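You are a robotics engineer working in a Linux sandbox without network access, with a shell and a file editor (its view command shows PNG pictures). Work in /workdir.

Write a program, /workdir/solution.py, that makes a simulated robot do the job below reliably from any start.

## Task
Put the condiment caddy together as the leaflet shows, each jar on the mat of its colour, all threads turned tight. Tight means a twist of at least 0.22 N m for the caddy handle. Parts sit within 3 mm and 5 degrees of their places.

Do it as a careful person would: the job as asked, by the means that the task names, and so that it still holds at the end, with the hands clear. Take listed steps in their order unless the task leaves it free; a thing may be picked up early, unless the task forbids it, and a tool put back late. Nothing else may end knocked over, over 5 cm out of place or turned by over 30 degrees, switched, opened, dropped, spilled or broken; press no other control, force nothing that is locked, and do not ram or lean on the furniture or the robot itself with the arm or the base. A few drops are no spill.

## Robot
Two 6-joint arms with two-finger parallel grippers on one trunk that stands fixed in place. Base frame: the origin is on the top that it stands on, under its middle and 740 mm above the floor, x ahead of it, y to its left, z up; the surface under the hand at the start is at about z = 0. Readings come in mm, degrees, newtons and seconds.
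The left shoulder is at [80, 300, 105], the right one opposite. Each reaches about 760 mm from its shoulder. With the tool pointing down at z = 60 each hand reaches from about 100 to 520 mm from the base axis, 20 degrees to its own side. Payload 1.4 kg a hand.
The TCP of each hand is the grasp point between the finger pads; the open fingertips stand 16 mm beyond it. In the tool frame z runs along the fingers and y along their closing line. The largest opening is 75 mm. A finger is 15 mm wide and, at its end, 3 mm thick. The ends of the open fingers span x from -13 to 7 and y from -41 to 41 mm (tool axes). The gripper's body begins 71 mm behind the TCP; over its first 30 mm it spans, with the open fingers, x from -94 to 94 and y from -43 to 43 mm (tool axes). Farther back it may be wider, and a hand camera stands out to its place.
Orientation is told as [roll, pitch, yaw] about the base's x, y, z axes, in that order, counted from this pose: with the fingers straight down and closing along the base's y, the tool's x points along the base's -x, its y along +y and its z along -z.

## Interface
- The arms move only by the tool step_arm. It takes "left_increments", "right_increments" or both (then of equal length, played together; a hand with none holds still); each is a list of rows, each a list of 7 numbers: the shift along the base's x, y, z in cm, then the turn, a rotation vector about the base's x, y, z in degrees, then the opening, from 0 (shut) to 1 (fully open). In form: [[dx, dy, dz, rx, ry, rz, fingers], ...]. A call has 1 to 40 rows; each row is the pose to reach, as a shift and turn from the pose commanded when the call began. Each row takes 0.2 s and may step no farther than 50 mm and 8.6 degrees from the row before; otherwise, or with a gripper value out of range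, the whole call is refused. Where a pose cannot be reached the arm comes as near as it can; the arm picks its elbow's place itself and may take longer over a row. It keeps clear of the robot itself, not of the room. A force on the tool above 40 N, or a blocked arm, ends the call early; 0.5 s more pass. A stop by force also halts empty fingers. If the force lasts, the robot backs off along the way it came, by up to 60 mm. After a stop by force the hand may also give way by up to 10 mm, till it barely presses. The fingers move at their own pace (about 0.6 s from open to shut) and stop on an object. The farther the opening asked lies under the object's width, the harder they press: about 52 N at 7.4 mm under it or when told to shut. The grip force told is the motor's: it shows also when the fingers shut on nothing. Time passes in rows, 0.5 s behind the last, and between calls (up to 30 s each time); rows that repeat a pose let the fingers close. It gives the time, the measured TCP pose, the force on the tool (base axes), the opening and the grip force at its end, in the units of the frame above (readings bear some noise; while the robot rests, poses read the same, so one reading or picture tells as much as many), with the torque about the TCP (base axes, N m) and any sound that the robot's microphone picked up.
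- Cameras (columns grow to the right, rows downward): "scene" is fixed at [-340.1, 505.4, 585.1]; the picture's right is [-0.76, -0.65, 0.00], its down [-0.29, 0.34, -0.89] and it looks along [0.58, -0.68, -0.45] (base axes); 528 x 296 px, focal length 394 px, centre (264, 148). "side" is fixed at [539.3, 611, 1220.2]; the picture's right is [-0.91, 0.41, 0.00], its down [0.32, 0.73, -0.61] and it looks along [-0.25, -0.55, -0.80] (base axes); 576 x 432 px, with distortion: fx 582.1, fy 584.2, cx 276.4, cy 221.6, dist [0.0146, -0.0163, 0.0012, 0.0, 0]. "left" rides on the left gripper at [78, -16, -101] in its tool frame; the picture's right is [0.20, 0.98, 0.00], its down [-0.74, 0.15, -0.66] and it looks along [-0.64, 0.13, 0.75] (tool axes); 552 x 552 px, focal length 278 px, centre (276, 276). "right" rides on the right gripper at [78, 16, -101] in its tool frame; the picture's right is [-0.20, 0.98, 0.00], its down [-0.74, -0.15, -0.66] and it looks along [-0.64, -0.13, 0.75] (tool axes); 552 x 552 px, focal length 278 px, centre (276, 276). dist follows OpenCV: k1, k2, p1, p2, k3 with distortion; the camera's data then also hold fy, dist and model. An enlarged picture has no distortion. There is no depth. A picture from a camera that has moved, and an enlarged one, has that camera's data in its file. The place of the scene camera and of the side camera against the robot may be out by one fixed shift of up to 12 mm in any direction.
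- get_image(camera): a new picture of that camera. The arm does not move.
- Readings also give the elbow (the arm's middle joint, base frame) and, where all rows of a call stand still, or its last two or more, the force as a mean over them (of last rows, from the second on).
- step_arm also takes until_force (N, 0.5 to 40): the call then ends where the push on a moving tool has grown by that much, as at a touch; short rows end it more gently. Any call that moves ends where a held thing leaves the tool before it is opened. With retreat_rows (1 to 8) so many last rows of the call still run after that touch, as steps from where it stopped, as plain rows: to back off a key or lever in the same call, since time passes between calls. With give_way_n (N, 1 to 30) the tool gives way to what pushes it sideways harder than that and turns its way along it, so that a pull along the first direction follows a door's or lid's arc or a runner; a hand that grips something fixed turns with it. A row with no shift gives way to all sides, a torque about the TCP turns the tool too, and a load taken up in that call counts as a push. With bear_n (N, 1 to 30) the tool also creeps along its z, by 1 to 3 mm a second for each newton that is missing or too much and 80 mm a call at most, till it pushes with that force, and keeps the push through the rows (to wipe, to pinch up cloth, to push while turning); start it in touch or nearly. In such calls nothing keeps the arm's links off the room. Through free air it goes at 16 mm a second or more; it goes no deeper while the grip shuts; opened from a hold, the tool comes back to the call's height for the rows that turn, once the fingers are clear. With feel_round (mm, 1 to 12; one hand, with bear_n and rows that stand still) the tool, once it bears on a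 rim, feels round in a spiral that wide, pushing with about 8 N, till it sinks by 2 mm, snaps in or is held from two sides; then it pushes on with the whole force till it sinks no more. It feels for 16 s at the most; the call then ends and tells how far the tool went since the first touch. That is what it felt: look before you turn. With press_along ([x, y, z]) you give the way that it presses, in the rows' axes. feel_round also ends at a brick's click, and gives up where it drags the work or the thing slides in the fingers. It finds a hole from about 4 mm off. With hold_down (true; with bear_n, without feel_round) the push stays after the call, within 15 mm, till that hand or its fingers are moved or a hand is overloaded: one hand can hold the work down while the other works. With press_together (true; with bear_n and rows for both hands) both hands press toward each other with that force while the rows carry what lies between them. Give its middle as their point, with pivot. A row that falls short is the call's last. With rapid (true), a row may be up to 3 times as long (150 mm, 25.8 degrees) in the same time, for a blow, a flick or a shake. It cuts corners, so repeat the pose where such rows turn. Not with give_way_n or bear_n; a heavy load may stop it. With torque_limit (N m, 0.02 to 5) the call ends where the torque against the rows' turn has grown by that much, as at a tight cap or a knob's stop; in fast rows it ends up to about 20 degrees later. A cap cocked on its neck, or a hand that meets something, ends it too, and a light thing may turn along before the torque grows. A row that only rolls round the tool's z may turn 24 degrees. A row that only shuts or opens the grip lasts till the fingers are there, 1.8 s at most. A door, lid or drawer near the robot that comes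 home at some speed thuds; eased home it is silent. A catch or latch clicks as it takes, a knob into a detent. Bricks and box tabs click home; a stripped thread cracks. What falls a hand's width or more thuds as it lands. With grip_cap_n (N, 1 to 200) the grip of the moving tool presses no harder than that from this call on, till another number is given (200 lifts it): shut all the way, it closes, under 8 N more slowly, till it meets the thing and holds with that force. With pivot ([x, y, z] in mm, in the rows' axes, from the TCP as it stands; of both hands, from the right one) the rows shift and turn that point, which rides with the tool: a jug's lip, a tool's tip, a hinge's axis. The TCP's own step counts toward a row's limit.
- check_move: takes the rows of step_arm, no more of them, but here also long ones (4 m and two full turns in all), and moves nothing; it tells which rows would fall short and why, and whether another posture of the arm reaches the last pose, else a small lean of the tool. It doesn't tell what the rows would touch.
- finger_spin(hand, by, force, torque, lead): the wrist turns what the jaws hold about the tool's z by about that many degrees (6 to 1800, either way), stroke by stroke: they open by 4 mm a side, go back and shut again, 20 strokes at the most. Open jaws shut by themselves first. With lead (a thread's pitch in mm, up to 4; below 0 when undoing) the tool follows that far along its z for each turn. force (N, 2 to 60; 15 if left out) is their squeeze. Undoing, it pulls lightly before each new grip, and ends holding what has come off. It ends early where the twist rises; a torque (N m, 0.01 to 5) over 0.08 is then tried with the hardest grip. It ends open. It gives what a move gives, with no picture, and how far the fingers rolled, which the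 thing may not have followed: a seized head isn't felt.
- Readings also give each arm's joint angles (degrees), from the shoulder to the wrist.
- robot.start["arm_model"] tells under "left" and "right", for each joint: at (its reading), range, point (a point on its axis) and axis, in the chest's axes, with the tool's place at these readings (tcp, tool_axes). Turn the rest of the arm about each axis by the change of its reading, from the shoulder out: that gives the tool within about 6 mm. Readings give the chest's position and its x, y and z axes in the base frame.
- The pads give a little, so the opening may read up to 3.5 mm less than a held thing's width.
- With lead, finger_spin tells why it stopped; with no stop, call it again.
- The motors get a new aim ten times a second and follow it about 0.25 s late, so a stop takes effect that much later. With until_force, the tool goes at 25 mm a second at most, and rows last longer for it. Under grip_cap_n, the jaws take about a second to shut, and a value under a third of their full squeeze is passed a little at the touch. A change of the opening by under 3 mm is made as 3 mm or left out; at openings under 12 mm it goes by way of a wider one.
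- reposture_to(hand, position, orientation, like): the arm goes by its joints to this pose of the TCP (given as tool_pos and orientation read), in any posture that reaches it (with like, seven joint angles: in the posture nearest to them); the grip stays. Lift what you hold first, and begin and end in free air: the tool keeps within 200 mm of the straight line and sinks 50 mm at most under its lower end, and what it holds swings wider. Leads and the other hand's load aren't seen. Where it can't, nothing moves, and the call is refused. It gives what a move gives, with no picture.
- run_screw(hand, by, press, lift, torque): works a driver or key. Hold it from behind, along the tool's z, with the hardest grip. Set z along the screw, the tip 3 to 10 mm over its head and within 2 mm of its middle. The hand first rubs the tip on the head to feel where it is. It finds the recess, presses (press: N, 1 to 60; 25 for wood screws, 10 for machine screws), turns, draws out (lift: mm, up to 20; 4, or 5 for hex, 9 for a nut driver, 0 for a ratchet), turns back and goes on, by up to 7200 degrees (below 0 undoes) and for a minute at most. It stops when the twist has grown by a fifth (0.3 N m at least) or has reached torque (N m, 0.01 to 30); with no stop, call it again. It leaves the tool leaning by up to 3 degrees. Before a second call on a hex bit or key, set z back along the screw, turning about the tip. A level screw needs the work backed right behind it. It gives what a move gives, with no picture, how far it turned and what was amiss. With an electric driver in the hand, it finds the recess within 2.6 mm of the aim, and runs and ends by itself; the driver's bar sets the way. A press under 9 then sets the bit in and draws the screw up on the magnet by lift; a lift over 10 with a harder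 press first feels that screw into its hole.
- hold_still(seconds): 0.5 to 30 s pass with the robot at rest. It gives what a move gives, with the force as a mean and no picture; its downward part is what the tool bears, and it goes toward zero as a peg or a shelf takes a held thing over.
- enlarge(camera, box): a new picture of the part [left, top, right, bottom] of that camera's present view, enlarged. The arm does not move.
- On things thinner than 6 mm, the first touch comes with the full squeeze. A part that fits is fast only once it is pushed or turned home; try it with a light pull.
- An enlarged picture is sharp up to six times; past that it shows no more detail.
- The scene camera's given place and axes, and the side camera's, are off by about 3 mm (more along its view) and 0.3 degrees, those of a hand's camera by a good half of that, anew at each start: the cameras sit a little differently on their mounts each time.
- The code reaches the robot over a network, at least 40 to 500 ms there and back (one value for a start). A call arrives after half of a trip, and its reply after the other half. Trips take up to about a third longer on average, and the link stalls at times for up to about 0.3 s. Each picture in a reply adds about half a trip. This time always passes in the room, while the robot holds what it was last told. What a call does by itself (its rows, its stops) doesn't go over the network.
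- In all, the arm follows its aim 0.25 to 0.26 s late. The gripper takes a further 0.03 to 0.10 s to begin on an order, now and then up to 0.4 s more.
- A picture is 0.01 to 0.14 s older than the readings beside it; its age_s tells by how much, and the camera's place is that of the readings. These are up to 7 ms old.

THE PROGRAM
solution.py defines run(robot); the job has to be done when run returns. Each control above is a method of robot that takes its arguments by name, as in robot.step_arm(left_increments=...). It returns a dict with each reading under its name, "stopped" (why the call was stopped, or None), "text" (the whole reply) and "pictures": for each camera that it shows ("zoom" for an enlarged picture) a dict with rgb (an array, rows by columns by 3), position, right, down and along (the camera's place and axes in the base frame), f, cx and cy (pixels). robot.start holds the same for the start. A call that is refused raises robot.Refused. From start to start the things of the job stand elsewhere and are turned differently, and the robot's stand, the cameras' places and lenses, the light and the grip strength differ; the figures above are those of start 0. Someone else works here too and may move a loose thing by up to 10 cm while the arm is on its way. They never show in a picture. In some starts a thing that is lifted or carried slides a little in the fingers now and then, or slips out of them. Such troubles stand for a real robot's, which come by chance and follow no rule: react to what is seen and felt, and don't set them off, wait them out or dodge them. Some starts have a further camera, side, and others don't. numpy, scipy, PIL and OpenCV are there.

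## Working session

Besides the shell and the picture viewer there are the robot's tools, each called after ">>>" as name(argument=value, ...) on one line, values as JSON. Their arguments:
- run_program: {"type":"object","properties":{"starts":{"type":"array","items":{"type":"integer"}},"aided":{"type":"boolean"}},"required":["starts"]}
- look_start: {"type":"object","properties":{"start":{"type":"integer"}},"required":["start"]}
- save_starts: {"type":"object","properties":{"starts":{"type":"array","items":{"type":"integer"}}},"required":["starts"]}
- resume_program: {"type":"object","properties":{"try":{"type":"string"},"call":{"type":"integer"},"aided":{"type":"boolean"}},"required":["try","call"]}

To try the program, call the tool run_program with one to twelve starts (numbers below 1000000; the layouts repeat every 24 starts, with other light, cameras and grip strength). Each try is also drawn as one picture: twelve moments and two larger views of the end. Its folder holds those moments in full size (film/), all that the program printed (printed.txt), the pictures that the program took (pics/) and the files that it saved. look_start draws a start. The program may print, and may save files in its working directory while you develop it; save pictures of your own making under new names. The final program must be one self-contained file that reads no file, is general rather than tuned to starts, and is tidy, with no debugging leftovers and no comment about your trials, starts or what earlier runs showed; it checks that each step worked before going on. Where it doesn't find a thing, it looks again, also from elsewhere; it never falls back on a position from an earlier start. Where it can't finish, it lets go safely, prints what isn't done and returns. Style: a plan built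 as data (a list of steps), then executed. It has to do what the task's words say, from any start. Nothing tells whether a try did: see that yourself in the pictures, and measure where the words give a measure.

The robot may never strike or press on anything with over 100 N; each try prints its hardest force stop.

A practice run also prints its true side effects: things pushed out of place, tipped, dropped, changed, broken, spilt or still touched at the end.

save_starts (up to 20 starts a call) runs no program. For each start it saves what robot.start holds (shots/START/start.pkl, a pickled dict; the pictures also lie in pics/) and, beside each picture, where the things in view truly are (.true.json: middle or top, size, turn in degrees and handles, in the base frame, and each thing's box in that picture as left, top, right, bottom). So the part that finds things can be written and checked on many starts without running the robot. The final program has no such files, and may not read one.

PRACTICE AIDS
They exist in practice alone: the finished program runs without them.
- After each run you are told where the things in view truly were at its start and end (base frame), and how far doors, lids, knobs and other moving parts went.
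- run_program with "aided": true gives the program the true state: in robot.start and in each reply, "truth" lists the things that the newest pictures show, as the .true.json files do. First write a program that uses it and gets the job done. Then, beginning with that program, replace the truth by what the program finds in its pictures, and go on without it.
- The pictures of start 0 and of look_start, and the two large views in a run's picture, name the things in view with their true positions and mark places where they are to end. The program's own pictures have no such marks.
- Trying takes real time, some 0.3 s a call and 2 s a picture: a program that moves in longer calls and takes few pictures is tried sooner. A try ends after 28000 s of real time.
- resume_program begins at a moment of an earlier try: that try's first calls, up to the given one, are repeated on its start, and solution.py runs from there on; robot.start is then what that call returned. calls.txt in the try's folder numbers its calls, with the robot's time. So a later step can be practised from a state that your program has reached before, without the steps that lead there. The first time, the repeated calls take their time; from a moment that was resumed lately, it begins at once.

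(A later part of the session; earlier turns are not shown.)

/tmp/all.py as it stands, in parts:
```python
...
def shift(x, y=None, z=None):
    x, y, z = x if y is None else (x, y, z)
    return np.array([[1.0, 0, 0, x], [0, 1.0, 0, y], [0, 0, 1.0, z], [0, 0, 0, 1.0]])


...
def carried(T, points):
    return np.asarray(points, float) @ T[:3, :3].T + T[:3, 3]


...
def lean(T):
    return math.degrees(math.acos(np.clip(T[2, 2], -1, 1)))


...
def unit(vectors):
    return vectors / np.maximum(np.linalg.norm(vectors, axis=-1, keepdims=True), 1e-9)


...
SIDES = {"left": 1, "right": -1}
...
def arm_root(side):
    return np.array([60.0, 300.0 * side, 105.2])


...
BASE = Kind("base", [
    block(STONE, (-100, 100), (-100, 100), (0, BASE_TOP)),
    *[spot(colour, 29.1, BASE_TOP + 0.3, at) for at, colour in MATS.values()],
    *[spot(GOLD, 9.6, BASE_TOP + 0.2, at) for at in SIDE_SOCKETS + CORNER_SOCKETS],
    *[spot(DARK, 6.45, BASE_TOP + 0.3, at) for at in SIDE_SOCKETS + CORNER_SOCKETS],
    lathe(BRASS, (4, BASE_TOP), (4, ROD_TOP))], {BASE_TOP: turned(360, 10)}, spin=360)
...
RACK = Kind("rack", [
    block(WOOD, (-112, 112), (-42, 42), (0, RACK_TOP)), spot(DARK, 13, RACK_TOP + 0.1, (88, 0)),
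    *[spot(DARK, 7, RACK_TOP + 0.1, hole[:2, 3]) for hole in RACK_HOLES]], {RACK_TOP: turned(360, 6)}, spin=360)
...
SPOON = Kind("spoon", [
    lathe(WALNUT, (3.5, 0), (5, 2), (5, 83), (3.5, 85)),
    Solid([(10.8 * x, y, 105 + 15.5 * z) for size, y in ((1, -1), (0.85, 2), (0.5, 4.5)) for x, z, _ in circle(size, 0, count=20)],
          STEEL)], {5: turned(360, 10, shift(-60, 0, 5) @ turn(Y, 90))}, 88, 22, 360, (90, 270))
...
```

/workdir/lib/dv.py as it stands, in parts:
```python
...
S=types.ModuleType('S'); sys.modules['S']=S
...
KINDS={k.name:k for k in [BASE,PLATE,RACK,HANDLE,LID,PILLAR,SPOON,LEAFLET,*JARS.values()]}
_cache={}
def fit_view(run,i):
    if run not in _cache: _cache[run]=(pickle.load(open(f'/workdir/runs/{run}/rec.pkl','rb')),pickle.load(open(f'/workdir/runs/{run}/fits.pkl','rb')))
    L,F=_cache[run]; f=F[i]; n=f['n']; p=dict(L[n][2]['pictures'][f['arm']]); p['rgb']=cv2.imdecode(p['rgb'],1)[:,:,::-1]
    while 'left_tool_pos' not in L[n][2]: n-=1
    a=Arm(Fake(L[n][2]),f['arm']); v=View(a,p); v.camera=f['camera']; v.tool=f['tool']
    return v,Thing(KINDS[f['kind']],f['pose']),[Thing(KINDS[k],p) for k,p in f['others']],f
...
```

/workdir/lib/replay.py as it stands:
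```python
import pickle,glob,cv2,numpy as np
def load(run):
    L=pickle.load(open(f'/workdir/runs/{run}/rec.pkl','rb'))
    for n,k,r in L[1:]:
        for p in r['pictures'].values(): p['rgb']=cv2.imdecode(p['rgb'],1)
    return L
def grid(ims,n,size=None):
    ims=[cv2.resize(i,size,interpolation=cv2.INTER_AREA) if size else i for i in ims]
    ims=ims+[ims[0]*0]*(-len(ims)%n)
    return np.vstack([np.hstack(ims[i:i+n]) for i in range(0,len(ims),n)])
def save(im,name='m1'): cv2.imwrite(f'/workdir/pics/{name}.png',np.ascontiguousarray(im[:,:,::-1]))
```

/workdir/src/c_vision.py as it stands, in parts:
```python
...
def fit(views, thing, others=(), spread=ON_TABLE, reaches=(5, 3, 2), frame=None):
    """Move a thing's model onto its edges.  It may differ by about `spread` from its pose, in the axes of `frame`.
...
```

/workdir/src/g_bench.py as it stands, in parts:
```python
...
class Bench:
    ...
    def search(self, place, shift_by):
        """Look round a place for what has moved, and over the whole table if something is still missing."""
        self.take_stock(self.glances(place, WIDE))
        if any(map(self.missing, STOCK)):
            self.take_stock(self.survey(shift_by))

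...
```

```bash
cd /workdir && dmesg 2>/dev/null | grep -i -E "killed|oom" | tail -4 | cut -c1-200; lg(){ awk -F'[][]' -v a=$2 -v b=$3 '$2>=a && $2<=b' runs/$1/log.txt | cut -c1-${4:-185}; }; declare -f lg > lib/lg.sh; echo; lg 022_start0 123 134; echo; lg 022_start8 95 106; echo; lg 022_start11 146 156
```

```text
[123]     r 19 rows  at [ 379.7 -663.8   91.4] miss [ 1.4  1.5  1.  -0.1 -0.2  0. ] F [-2.5  1.6 -0.5] T [ 0.  1. -3.] w31.0 
[124]   fit#18 pillar  q1.00 moved [0.5 0.1 0.1 0.  0.  0. ] at [ 380.8 -667.3    0.2] err [-0.2 -0.3  0.2] tilt 0
[125]     r 5 rows  at [ 378.9 -666.7   59.9] miss [ 0.  -1.4 -0.7 -0.2 -0.2  0. ] F [ 1.7 -1.2  0.4] T [1. 4. 0.] w31.0 
[126]     r 8 rows {'until_force': 12.0} at [ 378.4 -664.9   34.3] miss [-0.5  0.4  1.6 -0.  -0.   0. ] F [0.1 0.2 0.7] T [6. 4. 0.] w31.0 
[127]   fit#19 pillar  q1.00 moved [-0.  -1.   0.4  0.   0.   0. ] at [ 380.7 -668.3    0.6] err [-0.2 -1.3  0.6] tilt 0
[128]     r 2 rows  at [ 378.3 -665.8   31.4] miss [-0.6  0.5 -1.7  0.2  0.1  0. ] F [-1.   1.9 -0.2] T [-1. -2.  0.] w31.0 
[129]     r 2 rows  at [ 378.2 -666.    31.4] miss [-0.1 -0.2 -0.   0.  -0.  -0. ] F [0.1 1.4 0.2] T [-2. -2. -2.] w17.0 
[130]     r 6 rows  at [ 377.3 -665.2   57.7] miss [-0.9  0.8 -1.6  0.5  0.4 -0.1] F [-2.5  2.7 -1.8] T [-4. -3. -5.] w8.5 
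[131]   fit#20 pillar held q1.00 moved [ -3.    0.1 -18.8   0.3   7.   -0. ] at [ 374.9 -662.4    8. ] err [-3.1  0.4  5.8] tilt 2 | taken
[132] TRUTHMOVE brass pillar [ 319. -350.   66.] 6
[132]     r 20 rows  at [ 313.7 -348.5   96.7] miss [-2.  -0.8  1.6 -0.  -0.1  0.3] F [ 1.  -0.3  0.4] T [1. 5. 2.] w8.8 
[133]   fit#21 pillar held q0.95 moved [-0.   0.1 -0.8  0.3 -1.4 -0. ] at [ 317.9 -348.9   46.2] err [-1.6  1.   2.2] tilt 6 | STEADY [ 0.1  0.4  0.   0.3 -0.1 -0. ] err [-2.3  1.2  2.9
[133]   fit#22 base  q0.99 moved [-0.4  0.4  0.1 -0.3 -0.1  0.1] at [ 316.8 -265.7   -0.2] err [-1.2  0.3 -0.7] tilt 0 yaw 0
[133] TROUBLE the pillar has slipped out of the hand
[134]     r 5 rows  at [ 315.  -348.3  136.3] miss [ 1.3  0.1 -0.4  0.   0.1 -0.1] F [-1.2 -0.5 -1.6] T [ 1. -1.  3.] w8.8 

[95]     l 28 rows  at [142.4 574.7 253.3] miss [-1.6 -1.1  2.1  0.4 -0.3  0. ] F [ 0.6  0.  -3.1] T [ 4. -1.  0.] w0.0 
[96]     r 7 rows  at [ 228.7 -469.3   90.1] miss [ 2.7 -2.4  1.4 -0.2 -0.2  0. ] F [-0.5 -0.6  0.8] T [ 1. -1.  2.] w31.1 
[97]   fit#0 pillar  q1.00 moved [ 0.6  1.2  0.  -0.   0.   0. ] at [ 226.7 -465.9   -0.2] err [ 2.7 -0.9 -0.2] tilt 0
[98]     r 5 rows  at [ 225.8 -466.    57.4] miss [-0.8 -0.3 -1.4  0.1  0.2  0.3] F [ 0.4 -1.2  1.6] T [ 4. -1.  0.] w31.1 
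[99]     r 8 rows {'until_force': 12.0} at [ 226.3 -465.5   32. ] miss [-0.3  0.3  1.2 -0.1  0.1 -0.1] F [-1.  -0.5  0.9] T [6. 2. 0.] w31.1 
[100]   fit#1 pillar  q0.96 moved [ 0.1 -0.  -0.  -0.1  0.1  0. ] at [ 226.8 -465.9   -0.3] err [ 2.8 -0.9 -0.3] tilt 0
[101]     r 2 rows  at [ 226.2 -465.4   31.9] miss [-0.1  0.1 -0.  -0.  -0.1 -0. ] F [ 0.9 -1.3  1.1] T [ 5.  3. -2.] w17.1 
[102]     r 6 rows  at [ 225.4 -464.    57.2] miss [-0.7  1.3 -2.7  0.4  0.4  0. ] F [ 0.2  0.7 -1.6] T [ 0. -2.  1.] w8.7 
[103]   fit#2 pillar held q0.95 moved [ -3.    0.  -10.2   0.    2.9  -0. ] at [ 222.5 -461.    14.8] err [-0.6  2.   9.8] tilt 1 | taken
[104] TRUTHMOVE brass pillar [ 403. -120.   56.] 4
[104]     r 27 rows  at [ 399.4 -118.6   85.8] miss [ 0.8 -0.6 -2.7 -0.1 -0.  -0.2] F [2.3 1.5 1. ] T [-4.  5.  0.] w8.7 
[105]   fit#3 pillar held q0.68 moved [ 0.1 -0.   0.2 -0.  -0.6  0. ] at [ 398.4 -119.2   43.4] err [-4.8  0.8  9.4] tilt 4 | STEADY [-0.  0.  0.  0.  0.  0.] err [-5.1  0.7  9.2] tilt 
[105]   fit#4 base  q0.94 moved [-1.2  2.2  0.5  0.1  0.3  0.1] at [ 314.1 -113.6    0.5] err [-0.8  1.4 -0.3] tilt 0 yaw 0
[105] TROUBLE the pillar has slipped out of the hand
[106]     r 5 rows  at [ 399.1 -119.4  128. ] miss [-0.2 -0.8  2.2  0.2 -0.3 -0.1] F [-4.  -3.  -3.3] T [ 3. -4.  2.] w8.7 

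[146]   fit#25 base  q0.99 moved [-0.4  0.  -0.   0.1  0.1 -0. ] at [ 249.  -272.2    0.6] err [ 0.1  0.8 -0.3] tilt 0 yaw 0
[146]   fit#26 pillar  q0.83 moved [ 0.1  0.1 -0.1  0.  -0.  -0. ] at [ 331.1 -280.5   13.5] err [0.1 0.4 0.5] tilt 0
[146] SNAP pillar 4 t=313
[146] CARRY pillar 4 r 7.4 [ 449. -645.] [516.  27.  30.  -0.] [185. -20.  30.   0.] 
[147]     r 13 rows  at [ 444.  -644.7   89.6] miss [-0.9 -0.7 -0.8  0.  -0.4 -0. ] F [ 4.1 -4.5  1.6] T [ 3. -1.  0.] w30.9 
[148]   fit#27 pillar  q1.00 moved [2.2 1.1 0.1 0.  0.  0. ] at [ 451.  -643.9    0.1] err [2.  0.1 0.1] tilt 0
[149]     r 4 rows  at [ 447.5 -642.3   63.8] miss [ 0.4  0.7  3.2 -0.3 -0.3  0.1] F [ 4.4 -4.5  0.7] T [4. 3. 0.] w30.9 
[150]     r 9 rows {'until_force': 12.0} at [ 447.  -643.    29.7] miss [-0.1 -0.  -2.9  0.1  0.2 -0.1] F [-1.6  1.3  0.5] T [-3.  1. -1.] w30.9 
[151]   fit#28 pillar  q0.93 moved [-0.8 -0.4  0.   0.  -0.   0. ] at [ 450.1 -644.3    0.2] err [ 1.2 -0.3  0.2] tilt 0
[152]     r 2 rows  at [ 447.7 -643.4   30.1] miss [ 0.7 -0.4  0.4 -0.1 -0.2  0.1] F [ 0.4 -0.2  1.1] T [ 5.  2. -1.] w17.0 
[153]     r 6 rows  at [ 444.5 -640.1   49.8] miss [-3.3  3.3 -8.4  1.   1.   0. ] F [-0.6  0.3 -1.2] T [ 0. -1.  1.] w17.0 
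[154]   fit#29 pillar held q0.92 moved [ 0.2  0.5 -0.1  0.3 -1.3 -0. ] at [ 447.5 -639.8   19.7] err [ 1.4 -0.2  0.7] tilt 2 | STEADY [ 0.2  0.7  0.   0.4 -0.1 -0. ] err [ 1.  -0.   0.8
[155] TRUTHMOVE brass pillar [ 254. -345.   31.] 90
[155] NOTE stopped in row 30 (right hand): the held thing left the tool; the commanded pose is now the measured one ['stopped in row 30 (right hand): the held thing left the tool; the c
[155] TROUBLE the right arm was stopped: stopped in row 30 (right hand): the held thing left the tool; the commanded pose is now the measured one
[156]     r 5 rows  at [ 241.2 -355.   125.2] miss [ 0.1  0.3 -1.   0.   0.  -0.1] F [-1.9  0.1 -2.3] T [ 0. -3.  2.] w0.0 
```

```bash
cd /workdir && cat > lib/slides.py <<'EOF'
import sys,re,glob
for f in sorted(sum((glob.glob(f'/workdir/runs/{r}*/log.txt') for r in sys.argv[1:]),[])):
    print('==',f.split('/')[-2])
    for l in open(f):
        if ' held ' in l and ('| taken' in l or float(re.search(r' q([\d.]+)',l).group(1))<0.5): print('  ',re.sub(r'\s+',' ',l)[:150])
EOF
python3 lib/slides.py 022
```

```text
== 022_start0
   [97] fit#3 pillar held q0.97 moved [-0.3 -0. -5.5 0. -0.1 0. ] at [ 398.4 -264.7 39.5] err [ 1.3 0.3 -1.5] tilt 1 | taken 
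   [99] fit#5 pillar held q0.86 moved [0.2 0.3 1.6 0.1 0.4 0. ] at [ 399.7 -263.4 32.5] err [ 0.9 0.6 -0.5] tilt 1 | taken 
   [117] fit#14 pillar held q1.00 moved [0.1 0. 0.5 0. 0.4 0. ] at [ 316.4 -182.9 30.3] err [-1.5 1.1 0.3] tilt 0 | taken 
   [131] fit#20 pillar held q1.00 moved [ -3. 0.1 -18.8 0.3 7. -0. ] at [ 374.9 -662.4 8. ] err [-3.1 0.4 5.8] tilt 2 | taken 
   [190] fit#25 pillar held q1.00 moved [ 0. 0.1 0.9 0.2 -0. -0. ] at [ 309.1 -403. 28. ] err [-1.7 -0.1 2. ] tilt 0 | taken 
   [192] fit#26 pillar held q1.00 moved [ 0.1 0.2 -0.9 -0. -0.4 0. ] at [ 318.5 -348.3 46.7] err [-0.8 0.6 0.7] tilt 1 | taken 
   [253] fit#34 pillar held q0.97 moved [-0.5 0.2 0.4 -0. 1.2 -0.5] at [311.4 -52.5 35. ] err [-0.9 0.2 1.5] tilt 90 | taken 
   [350] fit#80 white jar held q0.55 moved [-0.4 -0.6 -0.3 -0.3 1.9 0. ] at [ 359.9 -308.8 77.8] err [ 1.7 -0.8 -0.2] tilt 0 | taken 
   [352] fit#82 white jar held q0.49 moved [-0.1 -0. 0. 0.2 -0.6 0. ] at [ 362.5 -309.7 64.6] err [ 2. -0.7 -0.4] tilt 2 | STEADY [-0. 0.2 0. 0.2 0. 0. ]
   [384] fit#97 lid held q0.85 moved [-0. -0.3 1.1 -0. 1.5 0. ] at [ 365. -743.6 31.3] err [-2. -1.8 3.2] tilt 0 | taken 
   [386] fit#98 lid held q1.00 moved [-0.2 0.2 -2.2 0.1 0.1 0. ] at [ 359.3 -222.4 113.6] err [ 1.3 0.6 -2.4] tilt 2 | taken 
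   [388] fit#100 lid held q0.69 moved [ 3. -0.2 0.2 0. 2.8 0. ] at [ 360.2 -219.9 98.4] err [ 2.5 1.2 -1.9] tilt 2 | taken 
   [403] fit#106 lid held q0.88 moved [-0.2 -0. 1. 0.5 1.7 -0. ] at [207.8 250.4 28.4] err [0.9 2.7 4.1] tilt 0 | taken 
   [405] fit#107 lid held q0.81 moved [-0.2 -0.4 -1.5 0.1 1.6 -0. ] at [ 271.8 -310.8 113.2] err [ 2. 0.2 -1.9] tilt 2 | taken 
   [407] fit#109 lid held q0.61 moved [-0.2 0.2 -0.8 0.3 -3.5 -0. ] at [ 275.5 -310.5 97.1] err [ 3. 0.5 -2.4] tilt 4 | taken 
   [422] fit#115 lid held q0.86 moved [ 0.1 0.1 1.3 0.1 2. -0. ] at [ 511.7 -607.8 34.3] err ? | taken 
   [424] fit#116 lid held q1.00 moved [-0.2 0.2 -2. 0.1 0.1 0. ] at [ 361.5 -309.3 112.5] err ? | taken 
   [443] fit#129 spoon held q0.85 moved [-0.1 -0.5 1.1 -0.3 -0.1 -0.9] at [ 397.1 -183. 61. ] err [-0. -0.6 0.2] tilt 1 yaw -1 | taken 
   [521] fit#168 handle held q0.82 moved [-0.6 -0.4 0.9 0. 0.6 -0.5] at [ 213.2 -473.7 39.4] | taken 
   [523] fit#169 handle held q0.78 moved [ 0.5 1. 0.7 0.1 -3.4 -0. ] at [265.3 30.9 19. ] | taken 
== 022_start1
   [269] fit#83 lid held q0.87 moved [ 0.2 -0.3 2.6 -0.2 1.3 -0. ] at [ 202. -601.1 28.4] err ? | taken 
   [308] fit#101 lid held q0.84 moved [0.5 0.7 1.8 0.7 1.4 0. ] at [ 114.5 -136.9 30.9] err [-0.4 2.1 1.7] tilt 1 | taken 
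   [326] fit#110 lid held q0.87 moved [-0.1 0.3 2. 0.3 2.1 -0. ] at [131. 130.4 28.6] err [2. 3.8 2.3] tilt 1 | taken 
   [328] fit#111 lid held q0.78 moved [ 0.1 0.1 -1.4 0. 0.8 0. ] at [425.9 -22.6 115.3] err [ 3.9 0.4 -1.7] tilt 3 | taken 
   [396] fit#146 spoon held q0.73 moved [-0. 0.3 -1.1 0.1 -0.1 0.5] at [ 270.4 -112.5 60.3] err [ 1.2 0.3 -1.5] tilt 1 yaw -0 | taken 
   [443] fit#163 handle held q0.85 moved [-0.2 0.6 0.5 -0. 0.2 0.2] at [ 176.3 -355. 38.6] | taken 
== 022_start11
   [138] fit#21 pillar held q0.95 moved [0. 0.1 0.7 0.1 0.2 0. ] at [ 331. -279.6 45.9] err [ 1. 0.2 -1.1] tilt 1 | taken Traceback (most recent call last):
  File "/workdir/lib/slides.py", line 5, in <module>
    if ' held ' in l and ('| taken' in l or float(re.search(r' q([\d.]+)',l).group(1))<0.5): print('  ',re.sub(r'\s+',' ',l)[:150])
                                                  ^^^^^^^^^^^^^^^^^^^^^^^^^^^^^^^^
AttributeError: 'NoneType' object has no attribute 'group'
```

```bash
cd /workdir && cat > lib/slides.py <<'EOF'
import sys,re,glob
for f in sorted(sum((glob.glob(f'/workdir/runs/{r}*/log.txt') for r in sys.argv[1:]),[])):
    out=[]
    for l in open(f):
        m=re.match(r'\[(\d+)\]\s+fit#(\d+) (.*) held q([\d.]+) moved \[(.*?)\]',l)
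        if m:
            v=[float(x) for x in m[5].split()]; e=re.findall(r'err \[(.*?)\]',l); e=[float(x) for x in e[-1].split()] if e else [0]
            if ('| taken' in l and (abs(v[2])>3 or max(map(abs,v[3:]))>5)) or float(m[4])<0.4 or max(map(abs,e))>5: out.append(f"[{m[1]}]#{m[2]} {m[3]} q{m[4]} {'T' if '| taken' in l else 's'} {v[0]},{v[2]},{v[4]},{v[5]} e{e}")
    print('==',f.split('/')[-2]); print('\n'.join('   '+o for o in out))
EOF
python3 lib/slides.py 022
```

```text
== 022_start0
   [97]#3 pillar q0.97 T -0.3,-5.5,-0.1,0.0 e[1.3, 0.3, -1.5]
   [131]#20 pillar q1.00 T -3.0,-18.8,7.0,-0.0 e[-3.1, 0.4, 5.8]
== 022_start1

== 022_start11

== 022_start2

== 022_start3

== 022_start5
   [123]#12 pillar q1.00 T -0.3,-1.0,1.3,-0.0 e[5.5, -1.1, -5.5]
   [125]#14 pillar q1.00 s -0.2,-0.4,0.9,-0.0 e[5.5, -0.5, -5.8]
   [142]#20 pillar q0.95 T -3.2,4.3,4.1,-0.0 e[4.3, -7.0, 3.9]
   [144]#21 pillar q0.91 s -0.0,-0.2,-0.5,0.0 e[6.4, -4.2, -3.4]
   [146]#23 pillar q0.95 s -0.1,0.1,-0.1,-0.0 e[6.0, -3.8, -3.3]
   [150]#25 pillar q0.95 s -0.0,0.1,-0.4,-0.0 e[6.3, -3.7, -3.8]
   [155]#27 pillar q1.00 s -0.1,-0.2,-0.2,0.0 e[6.2, -4.4, -3.2]
   [321]#76 red jar q0.53 s -0.2,1.7,1.2,0.0 e[3.8, -3.2, 9.3]
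   [393]#112 lid q0.83 T -3.3,6.1,2.7,0.0 e[-0.9, -3.9, 7.5]
   [552]#172 spoon q0.87 T -0.2,1.1,-1.3,-0.8 e[6.7, 1.7, -3.4]
   [554]#173 spoon q0.77 s -0.2,0.5,-0.7,-1.6 e[2.2, -5.4, -5.3]
   [556]#175 spoon q0.86 s -0.1,0.7,-0.1,-0.5 e[2.2, -5.7, -5.9]
   [636]#186 spoon q0.72 T 2.9,-2.8,-15.3,3.9 e[2.1, -3.9, -0.9]
== 022_start7
   [233]#56 brown jar q0.56 s -0.2,1.8,2.1,0.0 e[5.8, 2.8, -0.3]
   [264]#66 red jar q0.70 s -0.1,-0.1,-0.4,0.0 e[-0.4, -0.2, 5.1]
   [376]#122 spoon q0.82 s 0.2,-1.1,-0.9,0.1 e[-2.3, 1.1, 6.7]
   [378]#123 spoon q0.93 T 0.1,-1.1,1.1,0.1 e[-2.1, 2.0, 6.2]
   [380]#125 spoon q0.90 s 0.2,0.2,1.3,-0.2 e[-3.1, 2.3, 5.8]
   [386]#127 spoon q0.82 s 0.0,-0.4,0.4,-0.2 e[-2.5, 2.3, 5.9]
   [398]#129 spoon q0.84 s 0.1,-0.2,1.8,0.1 e[-4.1, 1.4, 5.4]
   [410]#131 spoon q0.58 T 3.0,-0.9,-12.9,-0.4 e[-1.1, 0.8, 4.0]
   [448]#150 spoon q0.81 s 0.2,-0.1,-0.1,1.0 e[-1.8, 2.8, 7.4]
   [450]#151 spoon q0.90 s 0.1,-0.2,1.9,0.1 e[-1.6, -1.8, 7.2]
   [452]#153 spoon q0.74 s -0.0,-0.6,-0.3,-0.2 e[-1.7, -1.4, 7.6]
   [459]#155 spoon q0.75 s 0.1,-0.7,0.0,0.1 e[-1.9, -1.2, 6.4]
   [467]#157 spoon q0.77 s -0.1,0.1,1.4,-0.2 e[0.9, -0.0, 6.0]
   [476]#159 spoon q0.81 T 0.3,0.3,-1.5,0.3 e[-4.6, -3.6, 6.4]
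   [485]#161 spoon q0.80 s -0.0,-0.3,0.6,-0.1 e[-2.3, -0.6, 6.3]
   [493]#163 spoon q0.76 s -0.0,-0.1,1.1,-0.4 e[-0.8, 1.2, 6.5]
   [501]#165 spoon q0.77 s 0.0,-0.6,0.6,0.1 e[1.4, -0.5, 6.8]
== 022_start8
   [103]#2 pillar q0.95 T -3.0,-10.2,2.9,-0.0 e[-0.6, 2.0, 9.8]
   [105]#3 pillar q0.68 s 0.1,0.2,-0.6,0.0 e[-5.1, 0.7, 9.2]
== 022_start9
   [124]#11 pillar q0.87 s -0.2,0.5,1.7,-0.0 e[5.4, -8.1, 0.6]
   [126]#12 pillar q0.86 T -0.3,-0.3,2.3,-0.0 e[5.8, 4.2, -6.0]
   [128]#14 pillar q0.88 s -0.0,0.5,-0.1,-0.0 e[5.2, 3.1, -6.8]
   [144]#20 pillar q0.95 T 0.3,-0.2,-1.6,0.0 e[-7.1, -0.4, -1.9]
   [348]#105 lid q0.87 T -0.1,5.3,0.7,0.0 e[-0.1, -4.1, 5.3]
   [392]#126 spoon q0.95 T -0.0,-3.7,-1.3,0.0 e[0.3, -1.0, -0.1]
   [415]#139 spoon q0.80 s 0.1,-0.9,-0.2,0.9 e[-1.5, -5.9, 2.1]
```

```bash
cd /workdir && . lib/lg.sh; grep -A24 "stock 32" runs/022_start9/log.txt | cut -c1-110; lg 022_start9 98 133
```

```text
[97] stock 32 views; missing []
[97]     base [234.2 220.    0. ] 1 0 err [ 0.2 -1.  -0.5] tilt 0 yaw 0
[97]     leaflet [ 309.6 -562.3    0.4] 89 0 
[97]     ring plate [522.9 471.6  -1.1] -2 1 err [ 0.9  1.6 -2.2] tilt 0 yaw 1
[97]     rack [ 383.9 -111.5   -0.7] -90 0 
[97]     spoon [404.  -23.9  10.9] -90 2 err [ 1.5 -0.7  2. ] tilt 0 yaw 0
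[97]     spoon [403.4 -65.4  11.1] -90 2 err [-0.6 -0.1  2.2] tilt 0 yaw 0
[97]     spoon [ 405.1 -148.6   11.3] -90 3 err [1.8 2.7 2.4] tilt 0 yaw 0
[97]     spoon [ 404.1 -106.6   11.2] -90 4 err [0.3 3.6 2.2] tilt 0 yaw 0
[97]     handle [ 441.8 -322.2    9.1] -140 87 
[97]     lid [ 245.9 -331.2   -0.8] 0 0 err ?
[97]     lid [268.7 531.3   0.7] 0 0 err [-1.3  0.3  0.7] tilt 0
[97]     lid [ 109.4 -167.6    0.1] 0 0 err [ 2.4 -4.6  0.1] tilt 0
[97]     lid [ 81.7 563.4   1.7] 0 0 err [-2.3 -1.6  1.7] tilt 0
[97]     green jar [181.3  55.4   1.3] 0 0 
[97]     brown jar [320.  418.4   2.4] 0 0 err [-0.9 -0.7  2.4] tilt 0
[97]     red jar [316.   43.9   2. ] 0 0 err [ 1.  -1.1  2. ] tilt 0
[97]     white jar [463.3 164.4   5. ] 0 0 err [-0.7  0.5  5. ] tilt 0
[97]     pillar [246.4  60.3   0.6] 0 0 err [ 0.4 -1.7  0.6] tilt 0
[97]     pillar [ 208.9 -205.7   -0.3] 0 0 err [ 2.9 -4.7 -0.3] tilt 0
[97]     pillar [315.8 -46.4  -0.1] 0 0 err [ 2.8 -1.4 -0.1] tilt 0
[97]     pillar [462.2 -28.5  -1.1] 0 0 err [-4.8 -2.5 -1.1] tilt 0
[97] SNAP pillar 1 t=259
[97] CARRY pillar 1 l 5.0 [246.  60.] [303.  37.  10.   0.] [266.   3.  10.   0.] 
[98]     r 20 rows  at [ 156.2 -575.1  247.4] miss [ 1.1 -0.1  1.4 -0.2  0.2 -0.4] F [ 0.3 -0.2  2. ] T [ 1.  
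[98]     r 20 rows  at [ 156.2 -575.1  247.4] miss [ 1.1 -0.1  1.4 -0.2  0.2 -0.4] F [ 0.3 -0.2  2. ] T [ 1.  2. -6.] w0.0 
[99]     l 18 rows  at [245.3  56.5  91.7] miss [ 0.2 -4.2  1.2 -0.3 -0.3 -0.2] F [-0.5  0.2  1. ] T [ 4.  2. -2.] w31.0 
[100]   fit#0 pillar  q1.00 moved [ 0.7  0.8  0.1 -0.   0.   0. ] at [247.1  61.    0.7] err [ 1.1 -1.   0.7] tilt 0
[101]     l 5 rows  at [244.9  61.3  61.5] miss [-0.9 -0.2  0.9 -0.1 -0.2 -0. ] F [0.  0.6 0.9] T [-3.  1.  5.] w31.0 
[102]     l 8 rows {'until_force': 12.0} at [246.1  61.6  32.4] miss [ 0.4  0.1 -0.2  0.1  0.1  0. ] F [-0.2 -0.6  1. ] T [3. 3. 0.] w31.0 
[103]   fit#1 pillar  q0.55 moved [ 1.1  0.5  0.1 -0.   0.  -0. ] at [248.2  61.5   0.7] err [ 2.2 -0.4  0.7] tilt 0
[104]     l 2 rows  at [245.8  62.   31.8] miss [-0.3  0.4 -0.6  0.2  0.1 -0.1] F [-1.1  0.2 -0.1] T [-1. -3.  0.] w16.9 
[105]     l 6 rows  at [244.4  63.6  56.5] miss [-1.3  1.6 -3.3  0.4  0.3  0.1] F [-0.8  0.9 -0.6] T [-1.  0.  0.] w16.9 
[106]   fit#2 pillar held q1.00 moved [-0.  -0.2 -0.1 -0.1  1.   0. ] at [246.   63.2  25.3] err [ 2.5 -1.   0.3] tilt 1 | STEADY [-0.1 -0.2 -0.  -0.   0.   0. ] err [ 2.6 -1.1  0.4] ti
[107] TRUTHMOVE brass pillar [317. 221.  70.] 1
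[107]     l 13 rows  at [315.5 221.3  78.2] miss [ 1.7 -1.2  1.1 -0.2 -0.3  0.2] F [0.7 0.4 1.2] T [1. 5. 1.] w16.9 
[108]   fit#3 pillar held q0.95 moved [-0.1  0.2  0.4 -0.   0.6 -0. ] at [317.6 220.7  47.4] err [ 0.7 -0.2 -0.6] tilt 1 | STEADY [ 0.1  0.2  0.  -0.   0.   0. ] err [ 0.9 -0.3 -0.9] ti
[108]   fit#4 base  q0.99 moved [-0.9  0.3  0.4 -0.2 -0.1  0.1] at [233.3 220.3   0.4] err [-0.7 -0.6 -0.4] tilt 0 yaw 0
[109]     l 5 rows  at [312.3 223.2  61.1] miss [-0.5  0.3 -0.4 -0.1  0.2  0.2] F [-3.8 -0.2 -2.4] T [ 2. -4.  2.] w16.9 
[110]   fit#5 pillar held q0.94 moved [-0.1 -0.2 -1.   0.   1.7 -0. ] at [313.5 222.5  29. ] err [ 1.2  0.5 -1. ] tilt 0 | taken
[110]   fit#6 base  q0.96 moved [ 0.1  0.2  0.3 -0.  -0.1  0. ] at [233.4 220.6   0.6] err [-0.7 -0.4 -0.2] tilt 0 yaw 0
[111]     l 3 rows  at [311.7 222.9  58.7] miss [-1.2 -0.5  0.8 -0.2  0.3 -0.2] F [-0.3  0.9  0.5] T [-2.  1. -3.] w16.9 
[112]     l 2 rows  at [313.  224.   58.3] miss [ 0.1  0.6  0.4 -0.   0.1 -0. ] F [ 0.4 -0.1  0.4] T [-1.  2.  1.] w16.9 
[113]     l 6 rows {'until_force': 12.0} at [312.4 223.4  43.4] miss [-0.5  0.   0.5 -0.  -0.4 -0.1] F [-1.4  1.   1.7] T [-4.  1. -2.] w16.9 
[113] SNAP put t=292
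[114]     l 2 rows  at [313.2 223.3  42.7] miss [ 0.8 -0.1 -0.7  0.1 -0.1  0.3] F [ 0.5 -0.5  1. ] T [-5.  0. -3.] w31.0 
[115]     l 7 rows  at [312.8 224.3 102.1] miss [-0.3  0.9 -0.6  0.2  0.5  0.1] F [-1.1 -0.3 -1.2] T [ 5. -3.  1.] w31.0 
[116]   fit#7 base  q0.99 moved [ 0.2 -0.3 -0.1  0.  -0.1 -0.2] at [233.6 220.3   0.5] err [-0.5 -0.7 -0.4] tilt 0 yaw 0
[116]   fit#8 pillar  q0.95 moved [-0.2  0.  -0.   0.   0.   0. ] at [315.1 222.5  13.8] err [ 0.  -0.4  0.8] tilt 0
[116] SNAP pillar 2 t=296
[116] CARRY pillar 2 l 5.8 [ 209. -206.] [524.  -1.  20.  -0.] [169.  31.  20.  -0.] 
[117]     l 17 rows  at [ 208.2 -204.9   88.1] miss [-0.  -1.8 -2.1 -0.4  0.  -0.4] F [ 1.  -5.8  1.3] T [0. 2. 1.] w31.0 
[118]   fit#9 pillar  q0.86 moved [ 1.8 -2.3  0.1 -0.   0.   0. ] at [ 210.7 -208.    -0.2] err [ 4.7 -7.  -0.2] tilt 0
[119]     l 4 rows  at [ 210.  -205.    58.7] miss [-0.1  0.4 -1.5  0.6  0.3 -0.1] F [ 0.7 -4.6  0.3] T [ 5. -1. -2.] w31.0 
[120]     l 8 rows {'until_force': 12.0} at [ 210.9 -205.7   35.7] miss [ 0.8 -0.4  3.5 -0.1 -0.4  0.2] F [ 0.7 -1.6  0.1] T [ 4. -2.  2.] w31.0 
[121]   fit#10 pillar  q0.84 moved [ 0.7 -1.   0.4 -0.   0.1  0. ] at [ 211.5 -209.1    0.1] err [ 5.5 -8.1  0.1] tilt 0
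[122]     l 2 rows  at [ 210.8 -205.5   34.4] miss [-0.1  0.2 -1.3 -0.2  0.  -0. ] F [ 0.3 -1.4  0.3] T [ 6. -1. -2.] w16.9 
[123]     l 6 rows  at [ 210.3 -204.7   61.9] miss [-0.5  0.7 -0.5  0.4  0.1  0.1] F [ 2.4 -5.8  1.4] T [ 1.  1. -1.] w16.9 
[124]   fit#11 pillar held q0.87 moved [-0.2  0.1  0.5  0.1  1.7 -0. ] at [ 211.  -206.8   28. ] err [ 5.2 -7.6  1. ] tilt 0 | STEADY [ 0.2  0.1 -0.   0.1 -0.2 -0. ] err [ 5.4 -8.1  0.6
[125] TRUTHMOVE brass pillar [226. 299.  75.] 2
[125]     l 26 rows  at [228.6 301.2  80.7] miss [-0.1  0.9  0.3  0.1 -0.1 -0. ] F [ 1.5 -1.   0.9] T [3. 6. 4.] w16.9 
[126]   fit#12 pillar held q0.86 moved [-0.3  0.4 -0.3  0.1  2.3 -0. ] at [230.2 302.7  46. ] err [ 5.8  4.2 -6. ] tilt 2 | taken
[126]   fit#13 base  q0.99 moved [ 0.3  0.6 -1.   0.5  0.3  0.3] at [233.9 220.9  -0.5] err [-0.1 -0.1 -1.2] tilt 0 yaw 0
[127]     l 5 rows  at [229.6 298.8  63.7] miss [ 0.3 -1.6 -0.6 -0.1  0.1 -0.2] F [-0.1 -0.2  1.1] T [-3.  4. -2.] w16.9 
[128]   fit#14 pillar held q0.88 moved [-0.  -0.1  0.5 -0.2 -0.1 -0. ] at [232.2 301.   29.7] err [ 5.2  3.  -6.3] tilt 3 | STEADY [ 0.1 -0.1  0.  -0.1 -0.1  0. ] err [ 5.2  3.1 -6.8] t
[128]   fit#15 base  q0.96 moved [-0.4 -0.7 -0.   0.1  0.  -0.2] at [233.5 220.2  -0.5] err [-0.5 -0.8 -1.2] tilt 0 yaw 0
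[129]     l 3 rows  at [229.3 298.9  59.7] miss [ 0.1 -0.8  0.3 -0.2 -0.   0.1] F [ 0.6 -0.7 -0.5] T [-2. -1. -1.] w16.9 
[130]     l 6 rows {'until_force': 12.0} at [228.6 300.5  49.8] miss [-0.6  0.8  5.4  0.3 -0.3 -0. ] F [-0.2 -0.2  7.6] T [-5. 14.  2.] w16.9 
[130] SNAP put t=324
[131] TRUTHMOVE brass pillar [248. 308.  31.] 90
[131]     l 2 rows  at [228.3 300.9  44.3] miss [-0.3  0.3 -5.5  0.3  0.4 -0. ] F [0.6 0.3 1.4] T [ 3.  4. -2.] w31.0 
[132]     l 7 rows  at [228.3 301.7 103.6] miss [ 0.   0.8 -0.6 -0.  -0.1  0.2] F [-0.9 -1.1 -2.3] T [-2. -4.  6.] w31.0 
[133]   fit#16 base  q0.97 moved [ 0.4  0.5 -0.2  0.1  0.   0.1] at [233.9 220.7  -0.7] err [-0.  -0.3 -1.6] tilt 0 yaw 0
[133]   fit#17 pillar  q0.42 moved [-0.2 -0.   0.1  0.   0.  -0. ] at [231.6 302.1  13. ] err [-16.4  -6.    4. ] tilt 90
[133] SNAP pillar 3 t=328
[133] CARRY pillar 3 r 5.4 [462. -28.] [483. -19.  20.   0.] [470.  -7.  20.   0.] 
```

```bash
cd /workdir && cat > lib/calev.py <<'EOF'
import sys; sys.path.insert(0,'/workdir/lib')
from dv import *
TN={'ring plate':'ring plate','pillar':'brass pillar','lid':'jar lid','spoon':'condiment spoon','base':'caddy base','red jar':'chilli flake jar','white jar':'sugar jar','brown jar':'fish sauce jar','green jar':'chilli vinegar jar'}
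def centre(kind,pose):
    c=carried(pose,np.concatenate([s.corners for s in kind.solids])); return (c.min(0)+c.max(0))/2
def truth_near(L,n,kind,pose,lim=20):
    tr=[t for t in L[n][2].get('truth') or [] if t['name']==TN.get(kind.name)]
    if not tr: return None
    c=centre(kind,pose); o=min(tr,key=lambda o:np.linalg.norm(c-o['centre']))
    return o if np.linalg.norm(c-o['centre'])<lim else None
def pickups(run):
    """fits of things standing on the table, seen close"""
    L=pickle.load(open(f'/workdir/runs/{run}/rec.pkl','rb')); F=pickle.load(open(f'/workdir/runs/{run}/fits.pkl','rb')); out=[]
    for i,f in enumerate(F):
        k=KINDS[f['kind']]
        if f['held'] or k in(BASE,RACK,SPOON) or abs(f['pose'][2,3])>4 or lean(f['pose'])>5 or f['q']<0.5: continue
        o=truth_near(L,f['n'],k,f['pose'])
        if o: out.append((i,f,np.array(o['centre'][:2])))
    return L,F,out
if __name__=='__main__':
  for run in sys.argv[1:]:
    L,F,P=pickups(run); rows={'left':[],'right':[]}
    for i,f,t in P:
        eye=f['camera'][:3,3]; d=f['pose'][:2,3]-eye[:2]; e=f['pose'][:2,3]-t; u=unit(d)
        if f['tool'][2,3]<62: rows[f['arm']].append((np.linalg.norm(f['tool'][:2,3]-arm_root(SIDES[f['arm']])[:2]),f['kind'].split()[-1][:3],e@u,e@[-u[1],u[0]]))
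    print(run)
    for a in rows: print('  ',a[0],' '.join('%d%s:%.0f/%.0f'%r for r in sorted(rows[a])))
EOF
timeout 300 python3 lib/calev.py 022_start{0,1,2,3,5,7,8,9,11}; for s in 0 1 2 3 5 7 8 9 11; do python3 - <<EOF
import pickle,numpy as np
np.set_printoptions(precision=2,suppress=True,linewidth=200)
sn=pickle.load(open('/workdir/runs/022_start$s/snaps.pkl','rb'))
for a in pickle.loads(sn[min(sn)])['arms']: print($s,a['errors'][:12])
EOF
done
```

```text
022_start0
   l 
   r 132pil:-1/1 214pil:-1/0 237jar:-0/-0 269pil:-2/0 397jar:3/0 440lid:3/-1 484pil:1/-1 536lid:3/-1 560pla:-0/-0 566lid:5/-1
022_start1
   l 254jar:1/1 283jar:-0/3 343pla:0/-2 391lid:1/1
   r 113pil:-1/1 170lid:1/3 196pil:-1/1 310pil:-2/-2 402pil:-2/0 433lid:6/-2 437jar:-2/-1
022_start2
   l 179jar:3/-1 275lid:3/-0 284pil:1/-0 285pil:1/-0 289lid:4/-2 357jar:1/0 407jar:2/0 468pil:-1/-0 484pla:2/-2
   r 164pil:-3/-0 279lid:-4/2 408pil:-4/1
022_start3
   l 138jar:-1/0 201lid:-4/1 231jar:-2/0 395lid:-3/-1 420pla:-1/1 506pil:-2/-0
   r 288pil:-2/0 381lid:-2/1 399pil:-2/-1 408pil:-0/0 428jar:1/1
022_start5
   l 109lid:-0/1
   r 327pil:1/-1 344pil:6/0 352lid:2/-0 355pil:3/1 356jar:1/-1 365lid:3/-1 542lid:9/-1 566pil:10/-1
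022_start7
   l 303lid:-4/-0
   r 172pil:-1/1 214lid:4/-1 417pil:4/-2 418jar:6/0 436pil:1/-0 516pil:4/1 520lid:2/1 555pla:1/0
022_start8
   l 
   r 234pil:2/2 430pil:2/-1 470pil:1/5
022_start9
   l 265lid:-1/1 284jar:-2/-0 302pil:2/-0 312lid:-1/2 361jar:1/1 429pil:3/-1 470lid:6/3 493pla:-0/1 527pil:10/2
   r 484pil:-8/1
022_start11
   l 
   r 154pil:-0/1 352pil:1/1 411pil:1/1 517pil:1/0
0 [  0.01   0.11  -0.75  -2.18   0.45  -0.13   0.04   0.03   0.23 -11.39   1.25  -0.94]
0 [-0.03 -0.53 -0.09  0.8   0.23  0.59  0.04  0.05  0.3   3.88  0.42 -2.05]
1 [ 0.46 -0.15 -0.34  0.57  2.75 -0.09  0.03  0.04  0.27  2.45  5.02 -3.95]
1 [-0.23 -0.45 -0.13  0.34  0.37 -0.83  0.03  0.04  0.24  0.81  3.05 -3.15]
2 [-0.19 -0.29 -0.52 -0.85  0.43 -4.88  0.04  0.02  0.26 -4.83  5.65 -3.34]
2 [ 0.36 -0.41  0.03  1.41  1.55 -4.88  0.05  0.08  0.22  6.54  6.14 -2.87]
3 [-0.12 -0.12  0.39  4.1  -1.06 -1.98  0.05  0.11  0.23 19.23 -0.98 -2.13]
3 [-0.   -0.41  0.01  2.48  0.27  1.44  0.04  0.05  0.22 11.33 -0.17 -4.49]
5 [-0.38  0.35 -0.56  3.45 -1.68  1.89  0.04  0.01  0.25 10.3  -2.98 -6.94]
5 [ 0.06 -0.67  0.33 -2.27  0.96 -1.18  0.04  0.05  0.38 -5.58  2.13  1.69]
7 [-0.08 -0.11  0.33  4.16  0.09  0.4   0.03  0.01  0.1  18.35  0.43 -6.21]
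7 [ 0.19 -0.93  0.43  0.43  1.2  -1.33  0.04  0.06  0.31  4.22  3.24 -2.4 ]
8 [ -0.24   0.02  -0.33  -2.87  -2.77  -1.94   0.04   0.06   0.33 -13.05  -6.12  -0.95]
8 [-0.1  -0.28  0.1   5.14 -1.23 -1.65  0.04  0.04  0.26 22.75 -0.48 -7.17]
9 [-0.27 -0.88  0.52  0.72 -2.15  3.12  0.03  0.09  0.32  6.56 -6.18 -1.01]
9 [ 0.25  0.13  0.12 -1.35  0.31 -0.99  0.06  0.04  0.1  -4.4  -0.49 -2.06]
11 [ 0.14  0.   -0.06 -0.74  0.38 -0.88  0.05  0.06  0.12 -2.29  1.33 -2.31]
11 [-0.12 -0.57 -0.23 -2.19  0.07 -2.73  0.03  0.06  0.21 -8.7   2.49 -1.09]
```

```bash
cd /workdir && cat > lib/depthev.py <<'EOF'
import sys; sys.path.insert(0,'/workdir/lib')
from calev import *
import dv
def held_cases(runs):
    for run in runs:
        L=pickle.load(open(f'/workdir/runs/{run}/rec.pkl','rb')); F=pickle.load(open(f'/workdir/runs/{run}/fits.pkl','rb')); dv._cache.clear(); dv._cache[run]=(L,F)
        last=None
        for i,f in enumerate(F[:-1]):
            g=F[i+1]
            if not(f['held'] and g['n']==f['n'] and g['kind'] in('base','ring plate')): continue
            k=KINDS[f['kind']]; o=truth_near(L,f['n'],k,f['pose']); b=truth_near(L,f['n'],KINDS[g['kind']],g['pose'])
            if not o or not b: continue
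            off=centre(KINDS[g['kind']],g['pose'])-b['centre']
            if g['kind']=='base': off[2]+=0.5
            v,t,others,_=fit_view(run,i)
            yield run,i,v,t,others,np.array(o['centre'])+off
if __name__=='__main__':
    res={}
    for run,i,v,t,others,c in held_cases(sys.argv[1:]):
        ray=unit(c-v.camera[:3,3]); fr=shift(centre(t.kind,t.pose)); x=unit(np.cross([0,0,1.],ray)); fr[:3,:3]=np.c_[x,np.cross(ray,x),ray]
        row=[(centre(t.kind,t.pose)-c)@ray]
        for sw in (0.7,0.3,0.05):
            S.SWELL=sw
            r=fit([v],t,others,np.array([3,3,10,2,2,2.]),(4,3,2,2),fr); row.append((centre(t.kind,r.pose)-c)@ray)
        row.append(np.sqrt(np.linalg.inv(r.information)[2,2]))
        res.setdefault(t.kind.name,{}).setdefault(run,[]).append(row)
    for k in res:
        print(k)
        for run,a in res[k].items(): a=np.array(a); print('  ',run[4:],len(a),'mean',a.mean(0),'sd',a.std(0)[:-1])
EOF
timeout 560 python3 lib/depthev.py 022_start{0,1,2,3,5,7,9}
```

```text
pillar
   start0 9 mean [0.1 0.6 0.9 1.  2.3] sd [1.3 1.1 1.2 1.2]
   start1 8 mean [-0.7 -0.5 -0.5 -0.5  2.7] sd [0.8 0.6 0.6 0.6]
   start2 8 mean [-0.   0.7  1.   1.   2.7] sd [1.2 0.8 0.9 0.9]
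   start3 8 mean [-1.8 -1.4 -1.4 -1.4  2.9] sd [0.8 0.7 0.7 0.7]
   start5 10 mean [4.9 4.2 4.3 4.3 2.2] sd [3.1 2.3 2.  2. ]
   start7 8 mean [2.6 2.1 2.3 2.3 2.6] sd [1.8 1.6 1.6 1.6]
   start9 9 mean [ 1.4 -0.1 -0.   0.   2.3] sd [5.4 2.5 2.5 2.5]
ring plate
   start0 2 mean [-1.1 -1.2 -1.2 -1.1  0.1] sd [0.1 0.1 0.1 0.1]
   start1 2 mean [-0.2 -0.2 -0.2 -0.2  0.1] sd [0.4 0.4 0.4 0.4]
   start2 2 mean [-1.  -1.  -1.  -1.1  0.1] sd [0.3 0.3 0.3 0.3]
   start3 2 mean [-0.4 -0.4 -0.4 -0.4  0.1] sd [0.2 0.2 0.2 0.2]
   start5 2 mean [-0.4 -0.4 -0.4 -0.4  0.1] sd [0.3 0.2 0.3 0.3]
   start7 2 mean [-0.  -0.  -0.  -0.   0.1] sd [0.4 0.4 0.4 0.4]
   start9 2 mean [-0.8 -0.8 -0.8 -0.8  0.1] sd [0.2 0.2 0.2 0.2]
brown jar
   start0 2 mean [1.2 3.2 2.9 2.9 0.7] sd [0.2 0.  0.  0. ]
   start1 2 mean [2.  2.1 1.6 1.5 0.7] sd [0.1 0.2 0.2 0.2]
   start2 2 mean [1.5 1.  0.7 0.6 0.7] sd [0.  0.2 0.2 0.2]
   start3 2 mean [-0.3  1.6  1.2  1.1  0.7] sd [0.  0.  0.1 0.1]
   start5 2 mean [4.5 3.6 3.4 3.3 0.7] sd [0.6 0.5 0.6 0.6]
   start7 2 mean [5.2 3.7 2.9 2.7 0.7] sd [0.5 0.  0.  0.1]
   start9 2 mean [0.7 2.5 2.2 2.2 0.8] sd [0.3 0.1 0.1 0.1]
red jar
   start0 2 mean [2.7 3.6 3.3 3.2 0.7] sd [0.2 0.1 0.  0. ]
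   start1 2 mean [1.5 2.7 1.9 1.7 0.6] sd [0.1 0.1 0.  0. ]
   start2 2 mean [2.4 1.8 1.5 1.3 0.8] sd [0.1 0.2 0.2 0.2]
   start3 2 mean [2.4 2.4 1.7 1.6 0.8] sd [0.1 0.1 0.  0. ]
   start5 2 mean [3.3 2.9 2.5 2.4 0.6] sd [0.3 0.1 0.2 0.2]
   start7 2 mean [2.6 2.5 1.9 1.8 0.8] sd [0.  0.1 0.1 0.1]
   start9 2 mean [2.6 4.6 4.6 4.7 0.7] sd [0.2 0.  0.1 0. ]
white jar
   start0 2 mean [2.8 2.5 2.5 2.5 1.3] sd [0.2 1.  0.9 0.9]
   start1 2 mean [0.2 1.  1.1 1.1 1.3] sd [0.3 0.1 0.2 0.2]
   start2 2 mean [1.9 2.9 2.9 3.  0.7] sd [0.4 0.2 0.3 0.3]
   start3 2 mean [0.1 1.5 1.4 1.4 0.9] sd [0.  0.3 0.3 0.2]
   start5 2 mean [1.3 1.8 1.9 2.  1. ] sd [0.3 0.6 0.7 0.8]
   start7 2 mean [0.5 0.8 0.8 0.8 0.8] sd [0.3 0.4 0.3 0.3]
   start9 2 mean [-0.2  1.3  1.1  1.   0.7] sd [0.2 0.2 0.2 0.2]
lid
   start0 6 mean [3.5 1.5 0.8 0.8 1.4] sd [1.  2.6 3.7 3.7]
   start1 6 mean [1.  2.  2.1 2.1 1.4] sd [2.3 2.4 2.4 2.4]
   start2 6 mean [-0.1  1.2  0.9  0.9  0.9] sd [1.1 0.9 0.7 0.8]
   start3 7 mean [-1.4 -0.2 -0.4 -0.4  0.8] sd [1.3 1.1 0.9 0.9]
   start5 6 mean [3.8 0.7 0.4 0.3 0.8] sd [0.6 1.1 1.2 1.2]
   start7 6 mean [1.6 1.5 1.2 1.2 1.5] sd [1.2 2.1 1.5 1.6]
   start9 6 mean [ 1.6 -0.7 -1.1 -1.1  0.7] sd [0.9 0.4 0.3 0.3]
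spoon
   start0 8 mean [-0.1 -0.8  1.7  3.5  2.7] sd [0.9 1.5 1.8 2.4]
   start1 8 mean [ 0.5 -0.6  0.3  1.2  2.3] sd [0.9 1.  0.9 0.8]
   start2 8 mean [-2.1 -1.4  0.9  3.6  2.1] sd [1.2 2.6 2.3 1.5]
   start3 9 mean [-1.5 -0.9  0.3  1.4  2.5] sd [1.  0.8 0.9 1.1]
   start5 7 mean [1.2 1.2 3.9 4.9 2.8] sd [4.4 2.7 3.3 3.1]
   start7 15 mean [-5.5 -4.5 -2.1 -0.9  2.9] sd [1.2 0.7 1.3 1.8]
   start9 5 mean [-2.6 -2.3 -0.4  1.6  2.3] sd [1.8 1.5 1.5 1.4]
```

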